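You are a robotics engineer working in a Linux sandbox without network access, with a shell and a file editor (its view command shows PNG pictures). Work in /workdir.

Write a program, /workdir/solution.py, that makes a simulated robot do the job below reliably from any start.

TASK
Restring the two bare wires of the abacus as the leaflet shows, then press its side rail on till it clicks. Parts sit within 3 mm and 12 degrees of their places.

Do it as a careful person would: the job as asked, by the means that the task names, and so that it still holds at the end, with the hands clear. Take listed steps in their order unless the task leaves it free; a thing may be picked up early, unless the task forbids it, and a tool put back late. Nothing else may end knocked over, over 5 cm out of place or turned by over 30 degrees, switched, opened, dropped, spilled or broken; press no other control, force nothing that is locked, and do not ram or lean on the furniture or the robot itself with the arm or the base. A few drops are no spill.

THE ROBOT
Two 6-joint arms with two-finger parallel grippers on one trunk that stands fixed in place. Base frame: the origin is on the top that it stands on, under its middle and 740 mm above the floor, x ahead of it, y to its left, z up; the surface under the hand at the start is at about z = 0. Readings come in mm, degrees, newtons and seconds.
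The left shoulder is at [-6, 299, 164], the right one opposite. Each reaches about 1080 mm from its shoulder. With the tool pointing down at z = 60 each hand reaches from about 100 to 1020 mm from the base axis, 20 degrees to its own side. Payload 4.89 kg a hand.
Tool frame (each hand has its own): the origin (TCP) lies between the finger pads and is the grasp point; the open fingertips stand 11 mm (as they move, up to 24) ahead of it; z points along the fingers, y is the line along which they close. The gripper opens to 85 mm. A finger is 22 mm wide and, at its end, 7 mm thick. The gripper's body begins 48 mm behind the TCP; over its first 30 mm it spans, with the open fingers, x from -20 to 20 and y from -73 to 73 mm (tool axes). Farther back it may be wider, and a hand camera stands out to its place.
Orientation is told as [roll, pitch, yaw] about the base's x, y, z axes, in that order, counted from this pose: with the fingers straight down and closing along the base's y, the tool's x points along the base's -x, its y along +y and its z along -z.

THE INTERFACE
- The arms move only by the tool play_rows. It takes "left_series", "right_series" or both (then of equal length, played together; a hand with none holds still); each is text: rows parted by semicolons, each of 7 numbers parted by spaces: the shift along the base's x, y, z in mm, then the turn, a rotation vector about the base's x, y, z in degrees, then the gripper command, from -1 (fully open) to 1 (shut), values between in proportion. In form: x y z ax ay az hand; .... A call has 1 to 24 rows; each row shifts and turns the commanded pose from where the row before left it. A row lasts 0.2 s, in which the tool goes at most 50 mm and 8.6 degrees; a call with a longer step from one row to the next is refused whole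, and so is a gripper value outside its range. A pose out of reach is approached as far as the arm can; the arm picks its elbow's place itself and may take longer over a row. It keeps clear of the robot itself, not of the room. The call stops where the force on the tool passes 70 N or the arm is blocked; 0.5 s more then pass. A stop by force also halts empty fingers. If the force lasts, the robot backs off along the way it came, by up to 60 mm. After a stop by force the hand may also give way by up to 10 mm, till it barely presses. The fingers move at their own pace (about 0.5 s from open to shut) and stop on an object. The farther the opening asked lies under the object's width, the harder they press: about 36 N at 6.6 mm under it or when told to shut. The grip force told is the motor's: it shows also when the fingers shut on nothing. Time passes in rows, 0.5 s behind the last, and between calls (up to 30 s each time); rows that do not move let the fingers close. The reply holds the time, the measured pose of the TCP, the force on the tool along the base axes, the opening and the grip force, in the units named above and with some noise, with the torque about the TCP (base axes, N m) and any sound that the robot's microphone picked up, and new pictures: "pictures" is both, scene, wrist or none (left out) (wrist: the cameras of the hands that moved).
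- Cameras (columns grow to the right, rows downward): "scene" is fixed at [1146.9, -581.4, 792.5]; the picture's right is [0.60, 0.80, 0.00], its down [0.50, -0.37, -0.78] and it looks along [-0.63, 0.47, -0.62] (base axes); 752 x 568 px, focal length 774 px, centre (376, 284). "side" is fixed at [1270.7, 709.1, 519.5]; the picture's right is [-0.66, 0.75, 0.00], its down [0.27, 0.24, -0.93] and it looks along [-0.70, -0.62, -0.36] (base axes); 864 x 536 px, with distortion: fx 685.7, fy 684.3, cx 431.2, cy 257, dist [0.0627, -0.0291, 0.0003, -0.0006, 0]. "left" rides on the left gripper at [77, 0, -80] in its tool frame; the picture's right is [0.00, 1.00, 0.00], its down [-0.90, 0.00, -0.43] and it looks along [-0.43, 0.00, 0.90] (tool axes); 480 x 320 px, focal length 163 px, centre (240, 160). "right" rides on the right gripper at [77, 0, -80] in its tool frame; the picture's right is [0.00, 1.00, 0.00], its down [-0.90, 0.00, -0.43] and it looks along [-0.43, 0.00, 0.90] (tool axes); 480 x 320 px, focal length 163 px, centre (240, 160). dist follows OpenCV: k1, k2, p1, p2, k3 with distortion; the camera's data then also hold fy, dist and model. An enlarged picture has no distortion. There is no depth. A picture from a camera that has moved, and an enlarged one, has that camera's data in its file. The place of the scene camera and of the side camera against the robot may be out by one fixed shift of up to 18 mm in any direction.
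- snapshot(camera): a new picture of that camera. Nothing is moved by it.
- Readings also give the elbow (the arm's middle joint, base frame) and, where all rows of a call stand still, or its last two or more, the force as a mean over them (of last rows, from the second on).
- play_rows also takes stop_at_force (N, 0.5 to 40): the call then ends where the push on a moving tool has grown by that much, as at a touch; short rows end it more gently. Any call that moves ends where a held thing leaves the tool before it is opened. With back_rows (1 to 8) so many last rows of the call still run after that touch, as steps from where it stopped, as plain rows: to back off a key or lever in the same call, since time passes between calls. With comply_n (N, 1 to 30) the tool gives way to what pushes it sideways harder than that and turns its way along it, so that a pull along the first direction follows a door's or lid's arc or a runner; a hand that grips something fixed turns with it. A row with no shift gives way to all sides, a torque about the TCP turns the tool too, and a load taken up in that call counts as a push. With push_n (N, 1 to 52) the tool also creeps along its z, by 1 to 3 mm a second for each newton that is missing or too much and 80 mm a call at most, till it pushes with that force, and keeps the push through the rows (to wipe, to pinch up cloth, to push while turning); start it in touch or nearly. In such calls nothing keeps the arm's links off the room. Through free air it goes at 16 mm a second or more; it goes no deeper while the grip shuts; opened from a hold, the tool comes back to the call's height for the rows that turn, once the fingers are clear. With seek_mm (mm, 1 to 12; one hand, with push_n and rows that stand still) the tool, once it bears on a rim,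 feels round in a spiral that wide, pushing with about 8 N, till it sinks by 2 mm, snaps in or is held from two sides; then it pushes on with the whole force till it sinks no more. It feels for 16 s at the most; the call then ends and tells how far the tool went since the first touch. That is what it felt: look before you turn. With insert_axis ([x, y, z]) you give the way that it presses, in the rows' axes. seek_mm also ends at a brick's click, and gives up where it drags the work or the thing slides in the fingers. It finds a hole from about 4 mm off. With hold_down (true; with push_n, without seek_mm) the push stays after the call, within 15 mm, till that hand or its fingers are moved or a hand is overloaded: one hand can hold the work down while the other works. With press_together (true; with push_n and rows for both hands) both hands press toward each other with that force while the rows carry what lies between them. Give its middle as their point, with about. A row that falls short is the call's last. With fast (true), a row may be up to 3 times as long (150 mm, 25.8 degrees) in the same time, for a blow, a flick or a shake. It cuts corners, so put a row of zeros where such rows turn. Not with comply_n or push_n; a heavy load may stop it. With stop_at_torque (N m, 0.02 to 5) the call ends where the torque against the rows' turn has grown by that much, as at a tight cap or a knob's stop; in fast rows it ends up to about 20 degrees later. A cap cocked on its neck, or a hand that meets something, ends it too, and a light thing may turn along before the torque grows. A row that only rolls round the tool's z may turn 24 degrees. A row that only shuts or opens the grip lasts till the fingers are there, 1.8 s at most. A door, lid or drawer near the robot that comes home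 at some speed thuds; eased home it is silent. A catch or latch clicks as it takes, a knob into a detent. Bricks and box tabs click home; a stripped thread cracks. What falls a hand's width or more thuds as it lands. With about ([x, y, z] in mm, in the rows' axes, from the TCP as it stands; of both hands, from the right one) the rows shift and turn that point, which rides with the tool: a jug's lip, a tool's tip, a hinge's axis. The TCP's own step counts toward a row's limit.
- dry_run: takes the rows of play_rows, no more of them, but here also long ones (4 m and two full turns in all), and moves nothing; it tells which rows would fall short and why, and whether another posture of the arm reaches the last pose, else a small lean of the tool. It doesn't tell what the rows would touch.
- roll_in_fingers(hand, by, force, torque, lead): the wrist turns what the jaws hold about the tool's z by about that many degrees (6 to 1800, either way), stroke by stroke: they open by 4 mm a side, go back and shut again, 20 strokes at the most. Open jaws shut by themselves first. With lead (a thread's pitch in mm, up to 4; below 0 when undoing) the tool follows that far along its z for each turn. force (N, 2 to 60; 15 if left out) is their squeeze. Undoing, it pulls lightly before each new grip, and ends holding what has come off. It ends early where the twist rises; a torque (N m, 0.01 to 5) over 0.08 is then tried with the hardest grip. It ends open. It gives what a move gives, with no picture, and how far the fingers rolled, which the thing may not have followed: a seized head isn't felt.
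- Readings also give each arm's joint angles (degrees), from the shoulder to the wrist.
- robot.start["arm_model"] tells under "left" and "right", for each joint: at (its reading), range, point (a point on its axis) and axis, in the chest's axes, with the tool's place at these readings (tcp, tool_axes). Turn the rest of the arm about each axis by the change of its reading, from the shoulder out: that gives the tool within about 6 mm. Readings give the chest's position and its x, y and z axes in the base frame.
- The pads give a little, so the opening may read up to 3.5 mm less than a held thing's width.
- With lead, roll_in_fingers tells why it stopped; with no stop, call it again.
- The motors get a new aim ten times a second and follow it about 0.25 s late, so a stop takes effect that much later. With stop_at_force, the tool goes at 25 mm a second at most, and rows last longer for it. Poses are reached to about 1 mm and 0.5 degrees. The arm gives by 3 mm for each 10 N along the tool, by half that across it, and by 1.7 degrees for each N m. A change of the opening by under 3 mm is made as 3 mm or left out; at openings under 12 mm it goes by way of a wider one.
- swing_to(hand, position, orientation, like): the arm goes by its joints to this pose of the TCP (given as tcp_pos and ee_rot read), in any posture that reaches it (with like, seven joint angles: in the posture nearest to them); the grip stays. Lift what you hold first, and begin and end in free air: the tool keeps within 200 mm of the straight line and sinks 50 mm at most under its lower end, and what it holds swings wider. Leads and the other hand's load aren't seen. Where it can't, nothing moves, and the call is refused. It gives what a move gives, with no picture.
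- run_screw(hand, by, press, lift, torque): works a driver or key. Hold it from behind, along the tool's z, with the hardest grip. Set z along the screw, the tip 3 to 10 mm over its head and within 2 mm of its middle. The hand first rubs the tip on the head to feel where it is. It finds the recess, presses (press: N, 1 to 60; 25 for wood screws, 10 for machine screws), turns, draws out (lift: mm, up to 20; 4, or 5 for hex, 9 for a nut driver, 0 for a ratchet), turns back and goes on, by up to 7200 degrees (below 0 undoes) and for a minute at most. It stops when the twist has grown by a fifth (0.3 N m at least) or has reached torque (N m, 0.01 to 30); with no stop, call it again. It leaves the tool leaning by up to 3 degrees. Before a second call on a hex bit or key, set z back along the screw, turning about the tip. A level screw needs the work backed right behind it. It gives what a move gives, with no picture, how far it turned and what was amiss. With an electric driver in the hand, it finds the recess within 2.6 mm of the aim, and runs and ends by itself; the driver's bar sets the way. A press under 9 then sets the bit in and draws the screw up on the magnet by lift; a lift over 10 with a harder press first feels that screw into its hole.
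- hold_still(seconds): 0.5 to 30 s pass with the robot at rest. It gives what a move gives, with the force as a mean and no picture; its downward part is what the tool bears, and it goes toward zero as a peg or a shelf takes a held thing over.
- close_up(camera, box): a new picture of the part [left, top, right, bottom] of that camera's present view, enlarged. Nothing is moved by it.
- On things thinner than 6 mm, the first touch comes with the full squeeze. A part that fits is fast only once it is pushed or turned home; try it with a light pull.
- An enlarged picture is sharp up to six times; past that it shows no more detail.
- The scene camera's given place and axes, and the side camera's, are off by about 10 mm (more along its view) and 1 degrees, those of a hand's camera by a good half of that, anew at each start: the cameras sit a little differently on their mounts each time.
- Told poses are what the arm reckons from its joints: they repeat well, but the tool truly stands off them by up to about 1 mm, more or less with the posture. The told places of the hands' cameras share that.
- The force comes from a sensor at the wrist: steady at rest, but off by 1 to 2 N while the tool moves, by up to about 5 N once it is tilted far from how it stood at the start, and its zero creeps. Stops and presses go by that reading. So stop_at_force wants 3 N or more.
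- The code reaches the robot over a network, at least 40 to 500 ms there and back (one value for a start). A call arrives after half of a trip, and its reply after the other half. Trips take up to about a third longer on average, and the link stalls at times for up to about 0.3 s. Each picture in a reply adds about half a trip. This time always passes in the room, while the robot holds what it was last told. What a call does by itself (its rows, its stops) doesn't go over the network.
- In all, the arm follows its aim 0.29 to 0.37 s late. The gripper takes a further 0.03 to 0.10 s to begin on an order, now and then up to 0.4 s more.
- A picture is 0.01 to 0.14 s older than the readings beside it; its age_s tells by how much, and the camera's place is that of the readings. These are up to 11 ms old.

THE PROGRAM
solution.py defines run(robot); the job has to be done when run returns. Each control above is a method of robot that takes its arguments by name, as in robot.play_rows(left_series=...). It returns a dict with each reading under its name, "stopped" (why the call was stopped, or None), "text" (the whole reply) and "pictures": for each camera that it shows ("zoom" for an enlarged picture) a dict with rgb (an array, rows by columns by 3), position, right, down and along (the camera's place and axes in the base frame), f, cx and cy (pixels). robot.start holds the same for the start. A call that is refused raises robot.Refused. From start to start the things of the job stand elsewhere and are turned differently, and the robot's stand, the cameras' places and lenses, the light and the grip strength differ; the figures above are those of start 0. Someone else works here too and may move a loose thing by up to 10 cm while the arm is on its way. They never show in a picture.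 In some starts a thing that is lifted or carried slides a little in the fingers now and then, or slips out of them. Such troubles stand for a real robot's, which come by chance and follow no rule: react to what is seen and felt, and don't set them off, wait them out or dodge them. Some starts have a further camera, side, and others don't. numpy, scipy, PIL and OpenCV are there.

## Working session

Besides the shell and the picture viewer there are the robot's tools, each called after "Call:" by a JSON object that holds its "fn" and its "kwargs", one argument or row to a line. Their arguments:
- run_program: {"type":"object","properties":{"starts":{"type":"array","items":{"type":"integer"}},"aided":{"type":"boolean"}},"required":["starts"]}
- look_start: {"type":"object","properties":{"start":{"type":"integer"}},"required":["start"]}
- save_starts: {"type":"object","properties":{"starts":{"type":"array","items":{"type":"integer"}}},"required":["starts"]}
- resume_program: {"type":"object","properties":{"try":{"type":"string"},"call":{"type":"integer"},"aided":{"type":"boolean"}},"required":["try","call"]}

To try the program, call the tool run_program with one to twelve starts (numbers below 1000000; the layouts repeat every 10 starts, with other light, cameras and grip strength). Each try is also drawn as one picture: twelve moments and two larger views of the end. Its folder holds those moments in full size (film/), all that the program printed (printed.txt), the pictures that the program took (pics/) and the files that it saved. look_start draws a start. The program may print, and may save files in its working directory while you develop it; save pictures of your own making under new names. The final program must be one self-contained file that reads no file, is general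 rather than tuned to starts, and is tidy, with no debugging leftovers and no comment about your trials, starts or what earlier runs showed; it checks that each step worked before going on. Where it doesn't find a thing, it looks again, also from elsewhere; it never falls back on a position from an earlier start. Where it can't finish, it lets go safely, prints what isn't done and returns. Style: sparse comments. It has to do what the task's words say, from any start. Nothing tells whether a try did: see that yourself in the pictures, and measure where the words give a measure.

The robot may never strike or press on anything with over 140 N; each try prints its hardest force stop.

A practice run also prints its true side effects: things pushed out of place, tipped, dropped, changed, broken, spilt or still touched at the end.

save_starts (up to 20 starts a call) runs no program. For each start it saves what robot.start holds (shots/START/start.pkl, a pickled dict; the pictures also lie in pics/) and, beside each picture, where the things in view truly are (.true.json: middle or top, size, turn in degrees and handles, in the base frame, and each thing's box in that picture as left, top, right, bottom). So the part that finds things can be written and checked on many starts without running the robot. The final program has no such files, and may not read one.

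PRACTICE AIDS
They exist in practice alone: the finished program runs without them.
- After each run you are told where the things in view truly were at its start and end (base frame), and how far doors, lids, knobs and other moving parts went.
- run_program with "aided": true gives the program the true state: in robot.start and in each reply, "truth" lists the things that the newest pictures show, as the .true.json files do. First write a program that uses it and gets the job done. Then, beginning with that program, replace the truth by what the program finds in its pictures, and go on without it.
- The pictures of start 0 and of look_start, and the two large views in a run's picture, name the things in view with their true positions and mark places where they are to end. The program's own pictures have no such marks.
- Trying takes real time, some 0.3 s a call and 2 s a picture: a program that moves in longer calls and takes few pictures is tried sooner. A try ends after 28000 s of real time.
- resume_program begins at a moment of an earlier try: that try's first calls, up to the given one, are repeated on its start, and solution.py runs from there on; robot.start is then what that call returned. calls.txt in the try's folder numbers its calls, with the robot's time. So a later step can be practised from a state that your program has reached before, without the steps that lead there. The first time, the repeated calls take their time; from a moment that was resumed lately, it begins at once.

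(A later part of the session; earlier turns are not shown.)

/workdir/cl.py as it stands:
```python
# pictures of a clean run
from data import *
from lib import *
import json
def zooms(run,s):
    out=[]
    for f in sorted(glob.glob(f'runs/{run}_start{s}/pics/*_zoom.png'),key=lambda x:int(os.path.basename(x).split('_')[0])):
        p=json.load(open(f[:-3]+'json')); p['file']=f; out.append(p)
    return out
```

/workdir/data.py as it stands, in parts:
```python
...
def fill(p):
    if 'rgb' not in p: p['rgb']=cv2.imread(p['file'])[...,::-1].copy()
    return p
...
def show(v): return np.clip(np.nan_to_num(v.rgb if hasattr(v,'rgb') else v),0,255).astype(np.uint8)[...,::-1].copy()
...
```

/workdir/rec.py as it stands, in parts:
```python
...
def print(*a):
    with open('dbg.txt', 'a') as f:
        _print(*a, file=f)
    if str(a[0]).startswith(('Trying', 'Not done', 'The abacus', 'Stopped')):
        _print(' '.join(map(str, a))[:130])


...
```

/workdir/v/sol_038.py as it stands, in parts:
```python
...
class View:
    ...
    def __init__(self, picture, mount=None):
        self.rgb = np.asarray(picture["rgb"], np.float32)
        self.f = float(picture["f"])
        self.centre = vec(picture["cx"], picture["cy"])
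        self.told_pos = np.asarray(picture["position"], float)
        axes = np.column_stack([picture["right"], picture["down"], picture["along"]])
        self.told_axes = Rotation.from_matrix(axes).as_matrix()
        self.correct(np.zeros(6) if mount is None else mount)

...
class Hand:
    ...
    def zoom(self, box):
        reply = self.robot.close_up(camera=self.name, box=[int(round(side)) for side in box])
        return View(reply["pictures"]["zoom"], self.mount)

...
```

Call:
{"fn": "run_program", "kwargs": {
  "starts": [170,171,172,173,174,175,176,177,178,179]
}}

```text
start 170: the program ran to its end; ended at 626 s after 422 calls; force stops 0; side effects: none; picture: runs/039_start170/film.png
truly, at the start (base frame, mm): light abacus bead middle [493.0, -136.0, 16.0], turned 90.0 degrees; light abacus bead middle [559.0, -138.0, 16.0], turned 90.0 degrees; light abacus bead middle [466.0, 360.0, 16.0], turned 53.0 degrees; light abacus bead middle [657.0, -265.0, 16.0], turned 150.0 degrees; dark abacus bead middle [494.0, -251.0, 16.0], turned 90.0 degrees; dark abacus bead middle [553.0, 284.0, 16.0], turned 90.0 degrees; light abacus bead middle [557.0, -194.0, 16.0], turned 90.0 degrees; light abacus bead middle [599.0, 11.0, 6.0], turned -5.0 degrees; light abacus bead middle [532.0, 240.0, 6.0], turned 113.0 degrees; light abacus bead middle [494.0, -194.0, 16.0], turned 90.0 degrees; light abacus bead middle [601.0, -228.0, 16.0], turned -33.0 degrees; dark abacus bead middle [589.0, 343.0, 16.0], turned 90.0 degrees; dark abacus bead middle [556.0, -253.0, 16.0], turned 90.0 degrees; light abacus bead middle [442.0, 312.0, 16.0], turned -67.0 degrees; abacus side rail middle [525.0, 419.0, 26.0], turned -180.0 degrees; open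 abacus frame middle [505.0, 80.0, 100.0], turned 90.0 degrees
truly, at the end (base frame, mm): light abacus bead middle [506.0, 80.0, 48.0], turned 91.0 degrees; light abacus bead middle [505.0, 79.0, 107.0], turned 90.0 degrees; light abacus bead middle [506.0, 80.0, 72.0], turned 51.0 degrees; light abacus bead middle [505.0, 80.0, 143.0], turned 160.0 degrees; dark abacus bead middle [505.0, 110.0, 48.0], turned 90.0 degrees; dark abacus bead middle [505.0, 79.0, 84.0], turned 90.0 degrees; light abacus bead middle [505.0, 80.0, 119.0], turned 93.0 degrees; light abacus bead middle [505.0, 110.0, 36.0], turned -74.0 degrees; light abacus bead middle [505.0, 111.0, 72.0], turned -159.0 degrees; light abacus bead middle [505.0, 79.0, 36.0], turned 92.0 degrees; light abacus bead middle [505.0, 80.0, 131.0], turned -29.0 degrees; dark abacus bead middle [505.0, 79.0, 95.0], turned 90.0 degrees; dark abacus bead middle [505.0, 111.0, 60.0], turned 89.0 degrees; light abacus bead middle [505.0, 80.0, 60.0], turned -68.0 degrees; abacus side rail middle [505.0, 80.0, 182.0], turned 90.0 degrees; noodle machine crank middle [276.0, -644.0, 187.0], turned to 0.0 degrees (shut 0.0, open 360.0)
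truly, parts that move: noodle machine crank turns from 0 (shut) to 360 (open) degrees: 0 at the start, 0 to 0 on the way, 0 at the end
Trying again: a bead is not where it was
The abacus is strung and its rail is on.

start 171: the program ran to its end; ended at 770 s after 534 calls; force stops 0; side effects: none; picture: runs/039_start171/film.png
truly, at the start (base frame, mm): light abacus bead middle [493.0, -136.0, 16.0], turned 90.0 degrees; light abacus bead middle [559.0, -138.0, 16.0], turned 90.0 degrees; light abacus bead middle [467.0, 336.0, 16.0], turned -73.0 degrees; light abacus bead middle [656.0, -369.0, 6.0], turned 69.0 degrees; dark abacus bead middle [494.0, -252.0, 16.0], turned 90.0 degrees; dark abacus bead middle [496.0, 242.0, 6.0], turned 170.0 degrees; light abacus bead middle [557.0, -194.0, 16.0], turned 90.0 degrees; light abacus bead middle [429.0, -182.0, 16.0], turned 16.0 degrees; light abacus bead middle [486.0, 285.0, 16.0], turned 90.0 degrees; light abacus bead middle [494.0, -194.0, 16.0], turned 90.0 degrees; light abacus bead middle [624.0, -195.0, 16.0], turned 90.0 degrees; dark abacus bead middle [624.0, 404.0, 16.0], turned -97.0 degrees; dark abacus bead middle [556.0, -253.0, 16.0], turned 90.0 degrees; light abacus bead middle [669.0, 209.0, 6.0], turned 3.0 degrees; abacus side rail middle [506.0, 493.0, 17.0], turned 126.0 degrees; open abacus frame middle [505.0, 80.0, 100.0], turned 90.0 degrees
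truly, at the end (base frame, mm): light abacus bead middle [506.0, 81.0, 107.0], turned 87.0 degrees; light abacus bead middle [506.0, 80.0, 119.0], turned 116.0 degrees; light abacus bead middle [505.0, 80.0, 48.0], turned -65.0 degrees; light abacus bead middle [505.0, 111.0, 72.0], turned 63.0 degrees; dark abacus bead middle [505.0, 81.0, 84.0], turned 96.0 degrees; dark abacus bead middle [505.0, 111.0, 60.0], turned -115.0 degrees; light abacus bead middle [505.0, 80.0, 143.0], turned 91.0 degrees; light abacus bead middle [505.0, 81.0, 36.0], turned -4.0 degrees; light abacus bead middle [505.0, 80.0, 60.0], turned 109.0 degrees; light abacus bead middle [505.0, 80.0, 131.0], turned 20.0 degrees; light abacus bead middle [505.0, 111.0, 36.0], turned 110.0 degrees; dark abacus bead middle [504.0, 111.0, 48.0], turned -106.0 degrees; dark abacus bead middle [505.0, 81.0, 95.0], turned 96.0 degrees; light abacus bead middle [505.0, 81.0, 72.0], turned 6.0 degrees; abacus side rail middle [505.0, 80.0, 182.0], turned 90.0 degrees; noodle machine crank middle [276.0, -644.0, 187.0], turned to 0.0 degrees (shut 0.0, open 360.0)
truly, parts that move: noodle machine crank turns from 0 (shut) to 360 (open) degrees: 0 at the start, 0 to 0 on the way, 0 at the end
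Trying again: a part slipped out of the fingers
Trying again: a bead is not where it was
Trying again: the grip missed
The abacus is strung and its rail is on.

start 172: the program ran to its end; ended at 630 s after 433 calls; force stops 0; side effects: none; picture: runs/039_start172/film.png
truly, at the start (base frame, mm): light abacus bead middle [493.0, -336.0, 16.0], turned 90.0 degrees; light abacus bead middle [559.0, -338.0, 16.0], turned 90.0 degrees; light abacus bead middle [488.0, 152.0, 16.0], turned -107.0 degrees; light abacus bead middle [701.0, -325.0, 6.0], turned 109.0 degrees; dark abacus bead middle [494.0, -451.0, 16.0], turned 90.0 degrees; dark abacus bead middle [598.0, 41.0, 6.0], turned -8.0 degrees; light abacus bead middle [557.0, -394.0, 16.0], turned 90.0 degrees; light abacus bead middle [626.0, -335.0, 16.0], turned 90.0 degrees; light abacus bead middle [486.0, 85.0, 16.0], turned 90.0 degrees; light abacus bead middle [582.0, -441.0, 16.0], turned -79.0 degrees; light abacus bead middle [624.0, -442.0, 16.0], turned -8.0 degrees; dark abacus bead middle [590.0, 143.0, 16.0], turned 90.0 degrees; dark abacus bead middle [536.0, -437.0, 16.0], turned -119.0 degrees; light abacus bead middle [412.0, 304.0, 6.0], turned -119.0 degrees; abacus side rail middle [525.0, 219.0, 26.0], turned -180.0 degrees; open abacus frame middle [505.0, -120.0, 100.0], turned 90.0 degrees
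truly, at the end (base frame, mm): light abacus bead middle [505.0, -120.0, 48.0], turned 89.0 degrees; light abacus bead middle [505.0, -120.0, 60.0], turned 90.0 degrees; light abacus bead middle [505.0, -120.0, 143.0], turned -111.0 degrees; light abacus bead middle [506.0, -120.0, 131.0], turned 111.0 degrees; dark abacus bead middle [505.0, -119.0, 95.0], turned 89.0 degrees; dark abacus bead middle [505.0, -89.0, 60.0], turned -49.0 degrees; light abacus bead middle [505.0, -120.0, 72.0], turned 90.0 degrees; light abacus bead middle [505.0, -120.0, 119.0], turned 89.0 degrees; light abacus bead middle [506.0, -89.0, 36.0], turned 101.0 degrees; light abacus bead middle [505.0, -120.0, 36.0], turned -79.0 degrees; light abacus bead middle [505.0, -120.0, 107.0], turned -14.0 degrees; dark abacus bead middle [506.0, -88.0, 48.0], turned 88.0 degrees; dark abacus bead middle [505.0, -120.0, 84.0], turned -116.0 degrees; light abacus bead middle [505.0, -89.0, 72.0], turned -113.0 degrees; abacus side rail middle [505.0, -120.0, 182.0], turned -90.0 degrees
Trying again: a part slipped out of the fingers
The abacus is strung and its rail is on.

start 173: the program ran to its end; ended at 599 s after 396 calls; force stops 0; side effects: none; picture: runs/039_start173/film.png
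truly, at the start (base frame, mm): light abacus bead middle [493.0, -336.0, 16.0], turned 90.0 degrees; light abacus bead middle [559.0, -338.0, 16.0], turned 90.0 degrees; light abacus bead middle [485.0, 172.0, 16.0], turned -99.0 degrees; light abacus bead middle [440.0, -541.0, 6.0], turned 65.0 degrees; dark abacus bead middle [494.0, -452.0, 16.0], turned 90.0 degrees; dark abacus bead middle [599.0, 56.0, 16.0], turned -89.0 degrees; light abacus bead middle [557.0, -394.0, 16.0], turned 90.0 degrees; light abacus bead middle [619.0, -199.0, 6.0], turned -51.0 degrees; light abacus bead middle [486.0, 85.0, 16.0], turned 90.0 degrees; light abacus bead middle [494.0, -394.0, 16.0], turned 90.0 degrees; light abacus bead middle [624.0, -395.0, 16.0], turned 90.0 degrees; dark abacus bead middle [610.0, 102.0, 16.0], turned 132.0 degrees; dark abacus bead middle [556.0, -453.0, 16.0], turned 90.0 degrees; light abacus bead middle [677.0, 154.0, 11.0], turned -84.0 degrees; abacus side rail middle [544.0, 303.0, 12.0], turned 163.0 degrees; open abacus frame middle [505.0, -120.0, 100.0], turned 90.0 degrees
truly, at the end (base frame, mm): light abacus bead middle [505.0, -120.0, 48.0], turned 90.0 degrees; light abacus bead middle [505.0, -121.0, 72.0], turned 92.0 degrees; light abacus bead middle [505.0, -89.0, 36.0], turned -106.0 degrees; light abacus bead middle [505.0, -121.0, 107.0], turned 64.0 degrees; dark abacus bead middle [505.0, -121.0, 84.0], turned 91.0 degrees; dark abacus bead middle [506.0, -89.0, 48.0], turned -88.0 degrees; light abacus bead middle [505.0, -121.0, 60.0], turned 90.0 degrees; light abacus bead middle [505.0, -120.0, 131.0], turned -72.0 degrees; light abacus bead middle [505.0, -120.0, 143.0], turned 112.0 degrees; light abacus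 bead middle [504.0, -120.0, 36.0], turned 91.0 degrees; light abacus bead middle [505.0, -121.0, 119.0], turned 91.0 degrees; dark abacus bead middle [505.0, -89.0, 60.0], turned 128.0 degrees; dark abacus bead middle [505.0, -121.0, 95.0], turned 91.0 degrees; light abacus bead middle [505.0, -89.0, 72.0], turned -146.0 degrees; abacus side rail middle [505.0, -120.0, 182.0], turned 90.0 degrees
The abacus is strung and its rail is on.

start 174: the program ran to its end; ended at 689 s after 449 calls; force stops 0; side effects: none; picture: runs/039_start174/film.png
truly, at the start (base frame, mm): light abacus bead middle [493.0, -336.0, 16.0], turned 90.0 degrees; light abacus bead middle [559.0, -338.0, 16.0], turned 90.0 degrees; light abacus bead middle [504.0, 122.0, 16.0], turned 155.0 degrees; light abacus bead middle [417.0, -522.0, 6.0], turned -131.0 degrees; dark abacus bead middle [472.0, -452.0, 16.0], turned 61.0 degrees; dark abacus bead middle [592.0, 60.0, 6.0], turned 107.0 degrees; light abacus bead middle [557.0, -394.0, 16.0], turned 90.0 degrees; light abacus bead middle [425.0, -186.0, 6.0], turned 152.0 degrees; light abacus bead middle [547.0, 69.0, 11.0], turned -56.0 degrees; light abacus bead middle [494.0, -394.0, 16.0], turned 90.0 degrees; light abacus bead middle [624.0, -395.0, 16.0], turned 90.0 degrees; dark abacus bead middle [596.0, 159.0, 16.0], turned 86.0 degrees; dark abacus bead middle [556.0, -453.0, 16.0], turned 90.0 degrees; light abacus bead middle [680.0, -47.0, 6.0], turned 149.0 degrees; abacus side rail middle [630.0, 291.0, 16.0], turned 138.0 degrees; open abacus frame middle [505.0, -120.0, 100.0], turned 90.0 degrees
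truly, at the end (base frame, mm): light abacus bead middle [505.0, -119.0, 119.0], turned 93.0 degrees; light abacus bead middle [505.0, -119.0, 143.0], turned 89.0 degrees; light abacus bead middle [505.0, -119.0, 48.0], turned 159.0 degrees; light abacus bead middle [505.0, -120.0, 131.0], turned -128.0 degrees; dark abacus bead middle [505.0, -120.0, 84.0], turned 83.0 degrees; dark abacus bead middle [506.0, -88.0, 60.0], turned -8.0 degrees; light abacus bead middle [505.0, -89.0, 72.0], turned 92.0 degrees; light abacus bead middle [505.0, -119.0, 36.0], turned 169.0 degrees; light abacus bead middle [505.0, -119.0, 72.0], turned 19.0 degrees; light abacus bead middle [505.0, -119.0, 60.0], turned 93.0 degrees; light abacus bead middle [506.0, -88.0, 36.0], turned 90.0 degrees; dark abacus bead middle [506.0, -89.0, 48.0], turned 82.0 degrees; dark abacus bead middle [506.0, -120.0, 95.0], turned 91.0 degrees; light abacus bead middle [505.0, -120.0, 107.0], turned 166.0 degrees; abacus side rail middle [505.0, -120.0, 182.0], turned 90.0 degrees
Trying again: the step does not show as done
The abacus is strung and its rail is on.

start 175: the program ran to its end; ended at 601 s after 393 calls; force stops 0; side effects: none; picture: runs/039_start175/film.png
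truly, at the start (base frame, mm): light abacus bead middle [493.0, -136.0, 16.0], turned 90.0 degrees; light abacus bead middle [559.0, -138.0, 16.0], turned 90.0 degrees; light abacus bead middle [499.0, 352.0, 16.0], turned 139.0 degrees; light abacus bead middle [531.0, -370.0, 6.0], turned -85.0 degrees; dark abacus bead middle [472.0, -236.0, 16.0], turned -15.0 degrees; dark abacus bead middle [535.0, 259.0, 16.0], turned 73.0 degrees; light abacus bead middle [557.0, -194.0, 16.0], turned 90.0 degrees; light abacus bead middle [670.0, -3.0, 6.0], turned 150.0 degrees; light abacus bead middle [495.0, 285.0, 16.0], turned 92.0 degrees; light abacus bead middle [494.0, -194.0, 16.0], turned 90.0 degrees; light abacus bead middle [624.0, -195.0, 16.0], turned 90.0 degrees; dark abacus bead middle [597.0, 345.0, 16.0], turned 92.0 degrees; dark abacus bead middle [556.0, -253.0, 16.0], turned 90.0 degrees; light abacus bead middle [648.0, 528.0, 6.0], turned 12.0 degrees; abacus side rail middle [427.0, 379.0, 18.0], turned 84.0 degrees; open abacus frame middle [505.0, 80.0, 100.0], turned 90.0 degrees
truly, at the end (base frame, mm): light abacus bead middle [505.0, 79.0, 36.0], turned 90.0 degrees; light abacus bead middle [506.0, 79.0, 48.0], turned 90.0 degrees; light abacus bead middle [505.0, 80.0, 119.0], turned 139.0 degrees; light abacus bead middle [505.0, 110.0, 36.0], turned -83.0 degrees; dark abacus bead middle [505.0, 79.0, 95.0], turned -24.0 degrees; dark abacus bead middle [505.0, 110.0, 60.0], turned 41.0 degrees; light abacus bead middle [505.0, 79.0, 72.0], turned 90.0 degrees; light abacus bead middle [505.0, 80.0, 143.0], turned 157.0 degrees; light abacus bead middle [505.0, 79.0, 131.0], turned 106.0 degrees; light abacus bead middle [505.0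, 79.0, 60.0], turned 90.0 degrees; light abacus bead middle [505.0, 79.0, 107.0], turned 90.0 degrees; dark abacus bead middle [505.0, 110.0, 48.0], turned 86.0 degrees; dark abacus bead middle [504.0, 79.0, 84.0], turned 91.0 degrees; light abacus bead middle [505.0, 110.0, 72.0], turned 21.0 degrees; abacus side rail middle [505.0, 80.0, 182.0], turned 90.0 degrees; noodle machine crank middle [276.0, -644.0, 187.0], turned to 0.0 degrees (shut 0.0, open 360.0)
truly, parts that move: noodle machine crank turns from 0 (shut) to 360 (open) degrees: 0 at the start, 0 to 0 on the way, 0 at the end
The abacus is strung and its rail is on.

start 176: the program ran to its end; ended at 568 s after 377 calls; force stops 0; side effects: none; picture: runs/039_start176/film.png
truly, at the start (base frame, mm): light abacus bead middle [493.0, -336.0, 16.0], turned 90.0 degrees; light abacus bead middle [559.0, -338.0, 16.0], turned 90.0 degrees; light abacus bead middle [485.0, 123.0, 16.0], turned -12.0 degrees; light abacus bead middle [703.0, -341.0, 6.0], turned -30.0 degrees; dark abacus bead middle [494.0, -451.0, 16.0], turned 90.0 degrees; dark abacus bead middle [581.0, 59.0, 6.0], turned 24.0 degrees; light abacus bead middle [557.0, -394.0, 16.0], turned 90.0 degrees; light abacus bead middle [432.0, -411.0, 16.0], turned 8.0 degrees; light abacus bead middle [493.0, 77.0, 16.0], turned 31.0 degrees; light abacus bead middle [494.0, -394.0, 16.0], turned 90.0 degrees; light abacus bead middle [624.0, -395.0, 16.0], turned 90.0 degrees; dark abacus bead middle [592.0, 161.0, 16.0], turned 91.0 degrees; dark abacus bead middle [567.0, -438.0, 16.0], turned 126.0 degrees; light abacus bead middle [430.0, 226.0, 16.0], turned 5.0 degrees; abacus side rail middle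 [576.0, 319.0, 15.0], turned 89.0 degrees; open abacus frame middle [505.0, -120.0, 100.0], turned 90.0 degrees
truly, at the end (base frame, mm): light abacus bead middle [505.0, -121.0, 36.0], turned 88.0 degrees; light abacus bead middle [505.0, -121.0, 72.0], turned 90.0 degrees; light abacus bead middle [505.0, -120.0, 143.0], turned -23.0 degrees; light abacus bead middle [505.0, -121.0, 131.0], turned -23.0 degrees; dark abacus bead middle [505.0, -121.0, 84.0], turned 90.0 degrees; dark abacus bead middle [505.0, -90.0, 60.0], turned -68.0 degrees; light abacus bead middle [504.0, -120.0, 107.0], turned 93.0 degrees; light abacus bead middle [505.0, -121.0, 48.0], turned 25.0 degrees; light abacus bead middle [504.0, -89.0, 36.0], turned 64.0 degrees; light abacus bead middle [505.0, -121.0, 60.0], turned 90.0 degrees; light abacus bead middle [505.0, -120.0, 119.0], turned 90.0 degrees; dark abacus bead middle [505.0, -89.0, 48.0], turned 139.0 degrees; dark abacus bead middle [506.0, -120.0, 95.0], turned 120.0 degrees; light abacus bead middle [505.0, -90.0, 72.0], turned 12.0 degrees; abacus side rail middle [505.0, -120.0, 182.0], turned 90.0 degrees
The abacus is strung and its rail is on.

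start 177: the program ran to its end; ended at 600 s after 411 calls; force stops 0; side effects: none; picture: runs/039_start177/film.png
truly, at the start (base frame, mm): light abacus bead middle [493.0, -336.0, 16.0], turned 90.0 degrees; light abacus bead middle [559.0, -338.0, 16.0], turned 90.0 degrees; light abacus bead middle [510.0, 126.0, 16.0], turned 10.0 degrees; light abacus bead middle [412.0, -420.0, 16.0], turned 81.0 degrees; dark abacus bead middle [494.0, -451.0, 16.0], turned 90.0 degrees; dark abacus bead middle [530.0, 62.0, 16.0], turned 55.0 degrees; light abacus bead middle [557.0, -394.0, 16.0], turned 90.0 degrees; light abacus bead middle [433.0, -365.0, 16.0], turned 7.0 degrees; light abacus bead middle [601.0, 38.0, 6.0], turned 140.0 degrees; light abacus bead middle [494.0, -394.0, 16.0], turned 90.0 degrees; light abacus bead middle [624.0, -395.0, 16.0], turned 90.0 degrees; dark abacus bead middle [610.0, 151.0, 16.0], turned -28.0 degrees; dark abacus bead middle [556.0, -453.0, 16.0], turned 90.0 degrees; light abacus bead middle [685.0, -96.0, 6.0], turned 180.0 degrees; abacus side rail middle [523.0, 234.0, 23.0], turned -163.0 degrees; open abacus frame middle [505.0, -120.0, 100.0], turned 90.0 degrees
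truly, at the end (base frame, mm): light abacus bead middle [505.0, -121.0, 60.0], turned 90.0 degrees; light abacus bead middle [505.0, -120.0, 107.0], turned 83.0 degrees; light abacus bead middle [506.0, -120.0, 143.0], turned 13.0 degrees; light abacus bead middle [505.0, -120.0, 72.0], turned 75.0 degrees; dark abacus bead middle [506.0, -120.0, 95.0], turned 92.0 degrees; dark abacus bead middle [505.0, -90.0, 60.0], turned 23.0 degrees; light abacus bead middle [505.0, -120.0, 119.0], turned 91.0 degrees; light abacus bead middle [505.0, -120.0, 36.0], turned 17.0 degrees; light abacus bead middle [505.0, -90.0, 72.0], turned 56.0 degrees; light abacus bead middle [505.0, -120.0, 48.0], turned 90.0 degrees; light abacus bead middle [505.0, -120.0, 131.0], turned 91.0 degrees; dark abacus bead middle [505.0, -90.0, 48.0], turned -25.0 degrees; dark abacus bead middle [505.0, -121.0, 84.0], turned 92.0 degrees; light abacus bead middle [505.0, -90.0, 36.0], turned 160.0 degrees; abacus side rail middle [505.0, -120.0, 182.0], turned -90.0 degrees
Trying again: a bead is not where it was
The abacus is strung and its rail is on.

start 178: the program ran to its end; ended at 599 s after 395 calls; force stops 0; side effects: none; picture: runs/039_start178/film.png
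truly, at the start (base frame, mm): light abacus bead middle [493.0, -86.0, 16.0], turned 90.0 degrees; light abacus bead middle [559.0, -88.0, 16.0], turned 90.0 degrees; light abacus bead middle [514.0, 411.0, 16.0], turned -100.0 degrees; light abacus bead middle [391.0, -281.0, 6.0], turned -22.0 degrees; dark abacus bead middle [474.0, -187.0, 16.0], turned 34.0 degrees; dark abacus bead middle [590.0, 329.0, 16.0], turned -81.0 degrees; light abacus bead middle [557.0, -144.0, 16.0], turned 90.0 degrees; light abacus bead middle [664.0, 2.0, 6.0], turned 123.0 degrees; light abacus bead middle [486.0, 335.0, 16.0], turned 90.0 degrees; light abacus bead middle [494.0, -144.0, 16.0], turned 90.0 degrees; light abacus bead middle [624.0, -145.0, 16.0], turned 90.0 degrees; dark abacus bead middle [590.0, 393.0, 16.0], turned 90.0 degrees; dark abacus bead middle [556.0, -203.0, 16.0], turned 90.0 degrees; light abacus bead middle [674.0, 425.0, 10.0], turned 110.0 degrees; abacus side rail middle [583.0, 547.0, 8.0], turned -177.0 degrees; open abacus frame middle [505.0, 130.0, 100.0], turned 90.0 degrees
truly, at the end (base frame, mm): light abacus bead middle [505.0, 130.0, 60.0], turned 90.0 degrees; light abacus bead middle [505.0, 130.0, 72.0], turned 90.0 degrees; light abacus bead middle [505.0, 130.0, 36.0], turned -116.0 degrees; light abacus bead middle [505.0, 130.0, 143.0], turned -22.0 degrees; dark abacus bead middle [505.0, 130.0, 95.0], turned 21.0 degrees; dark abacus bead middle [505.0, 130.0, 84.0], turned -109.0 degrees; light abacus bead middle [505.0, 130.0, 131.0], turned 91.0 degrees; light abacus bead middle [505.0, 130.0, 119.0], turned 109.0 degrees; light abacus bead middle [505.0, 130.0, 48.0], turned 111.0 degrees; light abacus bead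 middle [505.0, 131.0, 107.0], turned 90.0 degrees; light abacus bead middle [504.0, 161.0, 36.0], turned 68.0 degrees; dark abacus bead middle [506.0, 161.0, 48.0], turned 90.0 degrees; dark abacus bead middle [506.0, 162.0, 60.0], turned 89.0 degrees; light abacus bead middle [505.0, 162.0, 72.0], turned -158.0 degrees; abacus side rail middle [505.0, 130.0, 182.0], turned -90.0 degrees; noodle machine crank middle [276.0, -594.0, 187.0], turned to 0.0 degrees (shut 0.0, open 360.0)
truly, parts that move: noodle machine crank turns from 0 (shut) to 360 (open) degrees: 0 at the start, 0 to 0 on the way, 0 at the end
The abacus is strung and its rail is on.

start 179: the program ran to its end; ended at 546 s after 375 calls; force stops 0; side effects: none; picture: runs/039_start179/film.png
truly, at the start (base frame, mm): light abacus bead middle [493.0, -336.0, 16.0], turned 90.0 degrees; light abacus bead middle [559.0, -338.0, 16.0], turned 90.0 degrees; light abacus bead middle [473.0, 149.0, 16.0], turned 171.0 degrees; light abacus bead middle [664.0, -471.0, 16.0], turned -111.0 degrees; dark abacus bead middle [494.0, -451.0, 16.0], turned 90.0 degrees; dark abacus bead middle [600.0, 29.0, 6.0], turned -7.0 degrees; light abacus bead middle [557.0, -394.0, 16.0], turned 90.0 degrees; light abacus bead middle [634.0, -240.0, 6.0], turned 23.0 degrees; light abacus bead middle [557.0, 89.0, 16.0], turned 150.0 degrees; light abacus bead middle [494.0, -394.0, 16.0], turned 90.0 degrees; light abacus bead middle [624.0, -395.0, 16.0], turned 90.0 degrees; dark abacus bead middle [623.0, 155.0, 16.0], turned 78.0 degrees; dark abacus bead middle [556.0, -453.0, 16.0], turned 90.0 degrees; light abacus bead middle [702.0, 29.0, 6.0], turned 104.0 degrees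; abacus side rail middle [509.0, 318.0, 17.0], turned -109.0 degrees; open abacus frame middle [505.0, -120.0, 100.0], turned 90.0 degrees
truly, at the end (base frame, mm): light abacus bead middle [504.0, -120.0, 48.0], turned 91.0 degrees; light abacus bead middle [505.0, -121.0, 131.0], turned 90.0 degrees; light abacus bead middle [505.0, -120.0, 72.0], turned 161.0 degrees; light abacus bead middle [504.0, -120.0, 119.0], turned -119.0 degrees; dark abacus bead middle [505.0, -120.0, 95.0], turned 90.0 degrees; dark abacus bead middle [505.0, -90.0, 48.0], turned 2.0 degrees; light abacus bead middle [505.0, -90.0, 36.0], turned 92.0 degrees; light abacus bead middle [505.0, -120.0, 60.0], turned 20.0 degrees; light abacus bead middle [505.0, -121.0, 107.0], turned 167.0 degrees; light abacus bead middle [504.0, -120.0, 36.0], turned 91.0 degrees; light abacus bead middle [505.0, -120.0, 143.0], turned 90.0 degrees; dark abacus bead middle [505.0, -90.0, 60.0], turned 59.0 degrees; dark abacus bead middle [505.0, -120.0, 84.0], turned 94.0 degrees; light abacus bead middle [505.0, -89.0, 72.0], turned 108.0 degrees; abacus side rail middle [505.0, -120.0, 182.0], turned -90.0 degrees
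The abacus is strung and its rail is on.
```

```bash
cd /workdir; cat > t_set.py <<'E'
from cl import *
import sys
rows=[]
for s in map(int,sys.argv[2:]):
    C=[l.split() for l in open(f'runs/{sys.argv[1]}_start{s}/calls.txt')]
    T=[float(c[1]) for c in C if c[3]=='close_up']
    Z=zooms(sys.argv[1],s)
    wide=[k for k,p in enumerate(Z) if p['position'][2]>345 and abs(p['f']-Z[0]['f'])<1]
    for a in wide[20::20]:
        ims=[]
        for k in [a-3,a-2,a-1,a+20,a+21,a+22]:
            im=cv2.resize(show(fill(Z[k])['rgb']),(255,170)); cv2.putText(im,'%d: %d %.0fs'%(s,k,T[k]),(4,16),0,.5,(0,0,255),2); ims.append(im)
        print(s,a,T[a],[np.round(Z[k]['position']).astype(int).tolist() for k in (a-2,a-1,a+20,a+21,a+22)])
        rows.append(np.hstack(ims))
cv2.imwrite('v/a.png',np.vstack(rows))
E
python3 t_set.py 039 170 171 172 174 177
```

```text
170 37 141.3 [[483, -139, 311], [482, -137, 162], [428, 94, 370], [490, 34, 320], [489, 159, 320]]
171 34 121.3 [[418, -194, 311], [418, -194, 162], [427, 94, 369], [490, 33, 320], [491, 161, 320]]
171 106 451.8 [[331, 81, 276], [548, -196, 309], [330, 110, 279], [465, -143, 311], [464, -140, 161]]
171 139 596.5 [[537, 349, 264], [524, 342, 118], [330, 111, 278], [497, 341, 277], [496, 341, 118]]
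172 89 437.9 [[599, -37, 312], [597, -38, 152], [426, -104, 370], [489, -167, 321], [488, -42, 322]]
174 113 579.3 [[550, -79, 478], [550, -79, 478], [616, -160, 478], [616, -161, 478], [396, -162, 478]]
177 77 361.0 [[610, -94, 310], [608, -95, 152], [428, -102, 370], [489, -168, 321], [489, -41, 321]]
```

View /workdir/v/a.png

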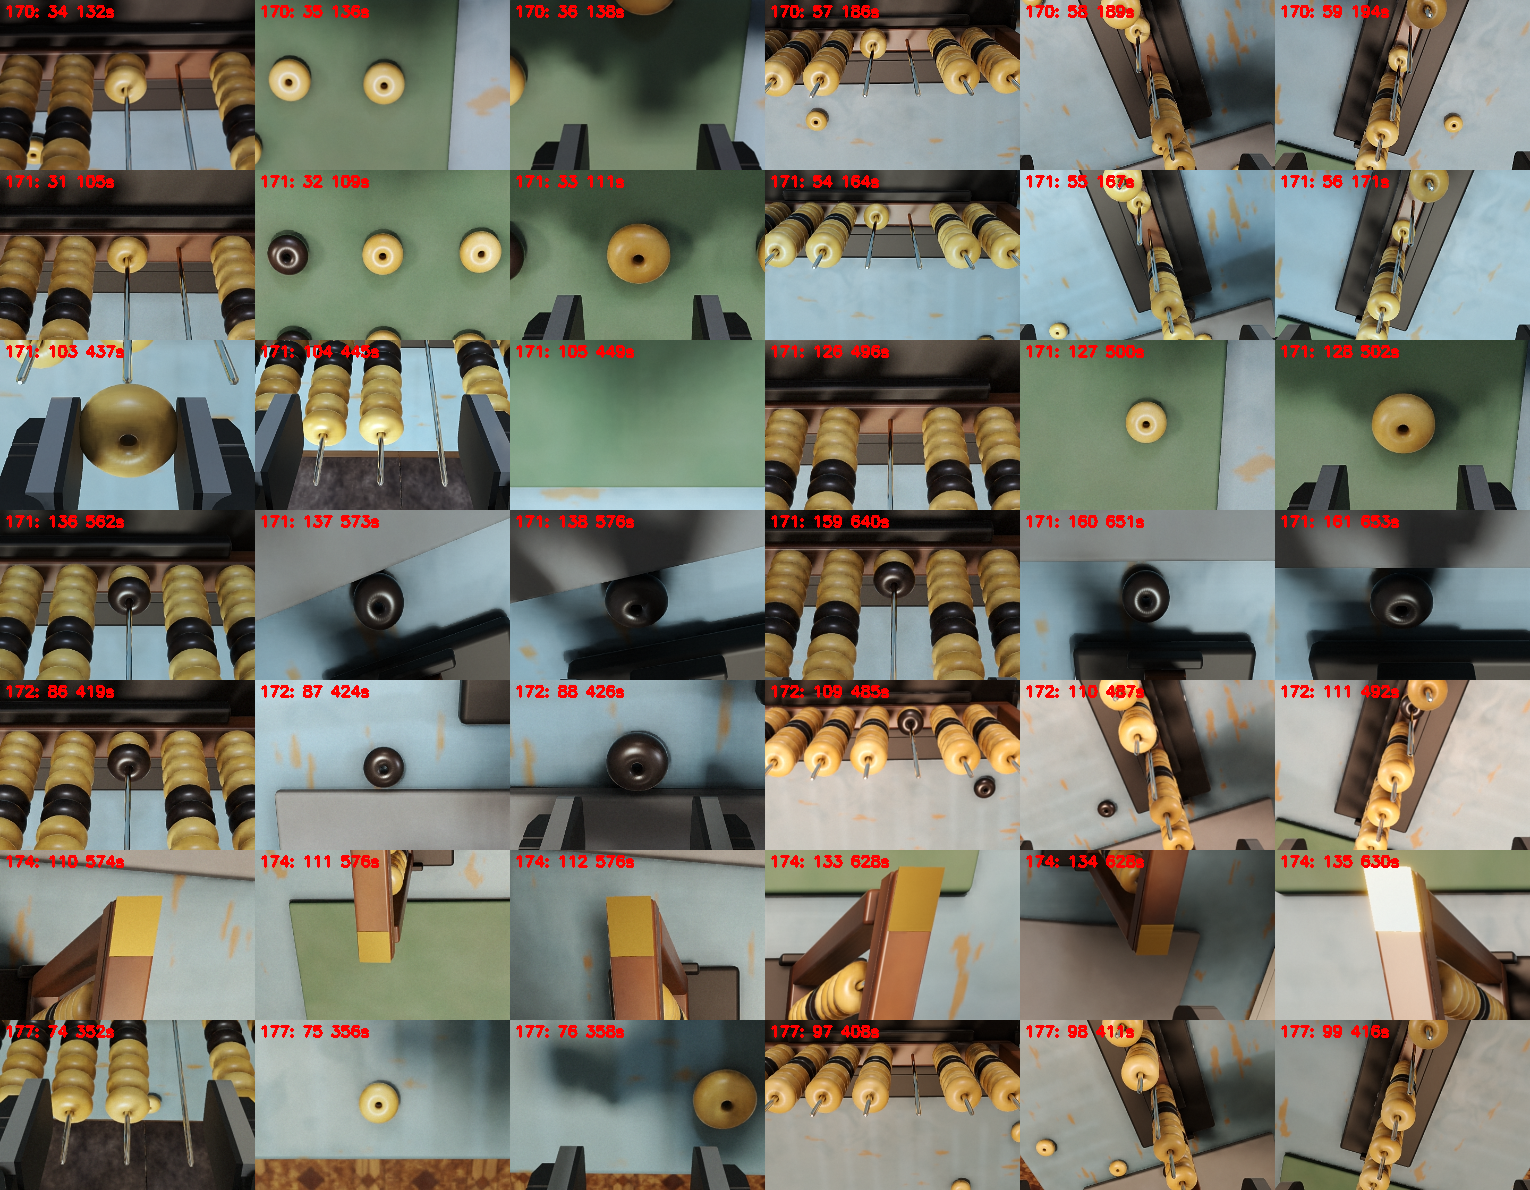

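```bash
cd /workdir && python3 - <<'E'
from cl import *
C=[l.split() for l in open('runs/039_start174/calls.txt')]
T=[float(c[1]) for c in C if c[3]=='close_up']
Z=zooms('039',174)
print([(k,T[k],np.round(Z[k]['position']).astype(int).tolist()) for k in [*range(105,113),*range(133,len(Z))]])
E
cmp solution.py v/sol_038.py && cmp solution.py runs/039_start179/solution.py && echo same; grep -n -i -E "debug|resume|\.tag|open\(|truth|start [0-9]|trial|run [0-9]" solution.py; grep -n "print(" solution.py; grep -n "#" solution.py; wc -l solution.py; tail -12 solution.py
```

```text
[(105, 540.4, [670, 403, 315]), (106, 546.4, [552, 362, 146]), (107, 557.7, [550, -17, 326]), (108, 559.1, [507, -18, 311]), (109, 573.6, [395, -79, 478]), (110, 573.7, [396, -79, 478]), (111, 575.6, [550, -79, 478]), (112, 575.8, [550, -79, 478]), (133, 627.8, [616, -160, 478]), (134, 628.0, [616, -161, 478]), (135, 630.2, [396, -162, 478]), (136, 630.4, [396, -162, 478]), (137, 634.7, [500, -217, 328]), (138, 641.7, [461, -222, 327]), (139, 643.2, [505, -221, 312]), (140, 658.3, [615, -161, 479]), (141, 658.5, [615, -161, 479]), (142, 660.6, [394, -162, 478]), (143, 660.8, [395, -162, 478]), (144, 680.4, [394, -162, 478]), (145, 680.5, [395, -162, 477]), (146, 682.7, [615, -161, 478]), (147, 682.9, [616, -161, 478])]
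same
1491:                print("Trying again: the step does not show as done")
1493:                print("Trying again:", setback)
1505:                print("Trying again:", setback)
1522:    print("Not done: " + "; ".join(step[0] for step in left) if left else "The abacus is strung and its rail is on.")
120:        # OpenCV's SIFT reports its keypoints a quarter pixel too far right and down.
458:        # Heights are known better than places, so they need only a third of the margin.
808:            # A bead that overlaps a mat lies on it or leans on its edge.
1026:# The leaflet's beads from the bottom up, by wire; wires are counted from the middle one.
1028:# Viewpoints: over the table as (x, y, yaw, pitch), over the bare wires as (x, y, z, yaw, pitch).
1058:    # Moving
1151:    # Looking
1215:    # Beads
1317:    # Rail
1475:    # The whole job
1522 solution.py
                yield name, self.string_bead, self.bead_is_strung, wire, level
        yield "laying the rail on", self.lay_rail_on, self.rail_is_on
        yield "pressing the rail home", self.press_rail, self.rail_is_home


def run(robot):
    job = Job(robot)
    left = list(job.steps())
    while left and job.persist(*left[0][1:]):
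        left.pop(0)
    job.withdraw()
    print("Not done: " + "; ".join(step[0] for step in left) if left else "The abacus is strung and its rail is on.")
```

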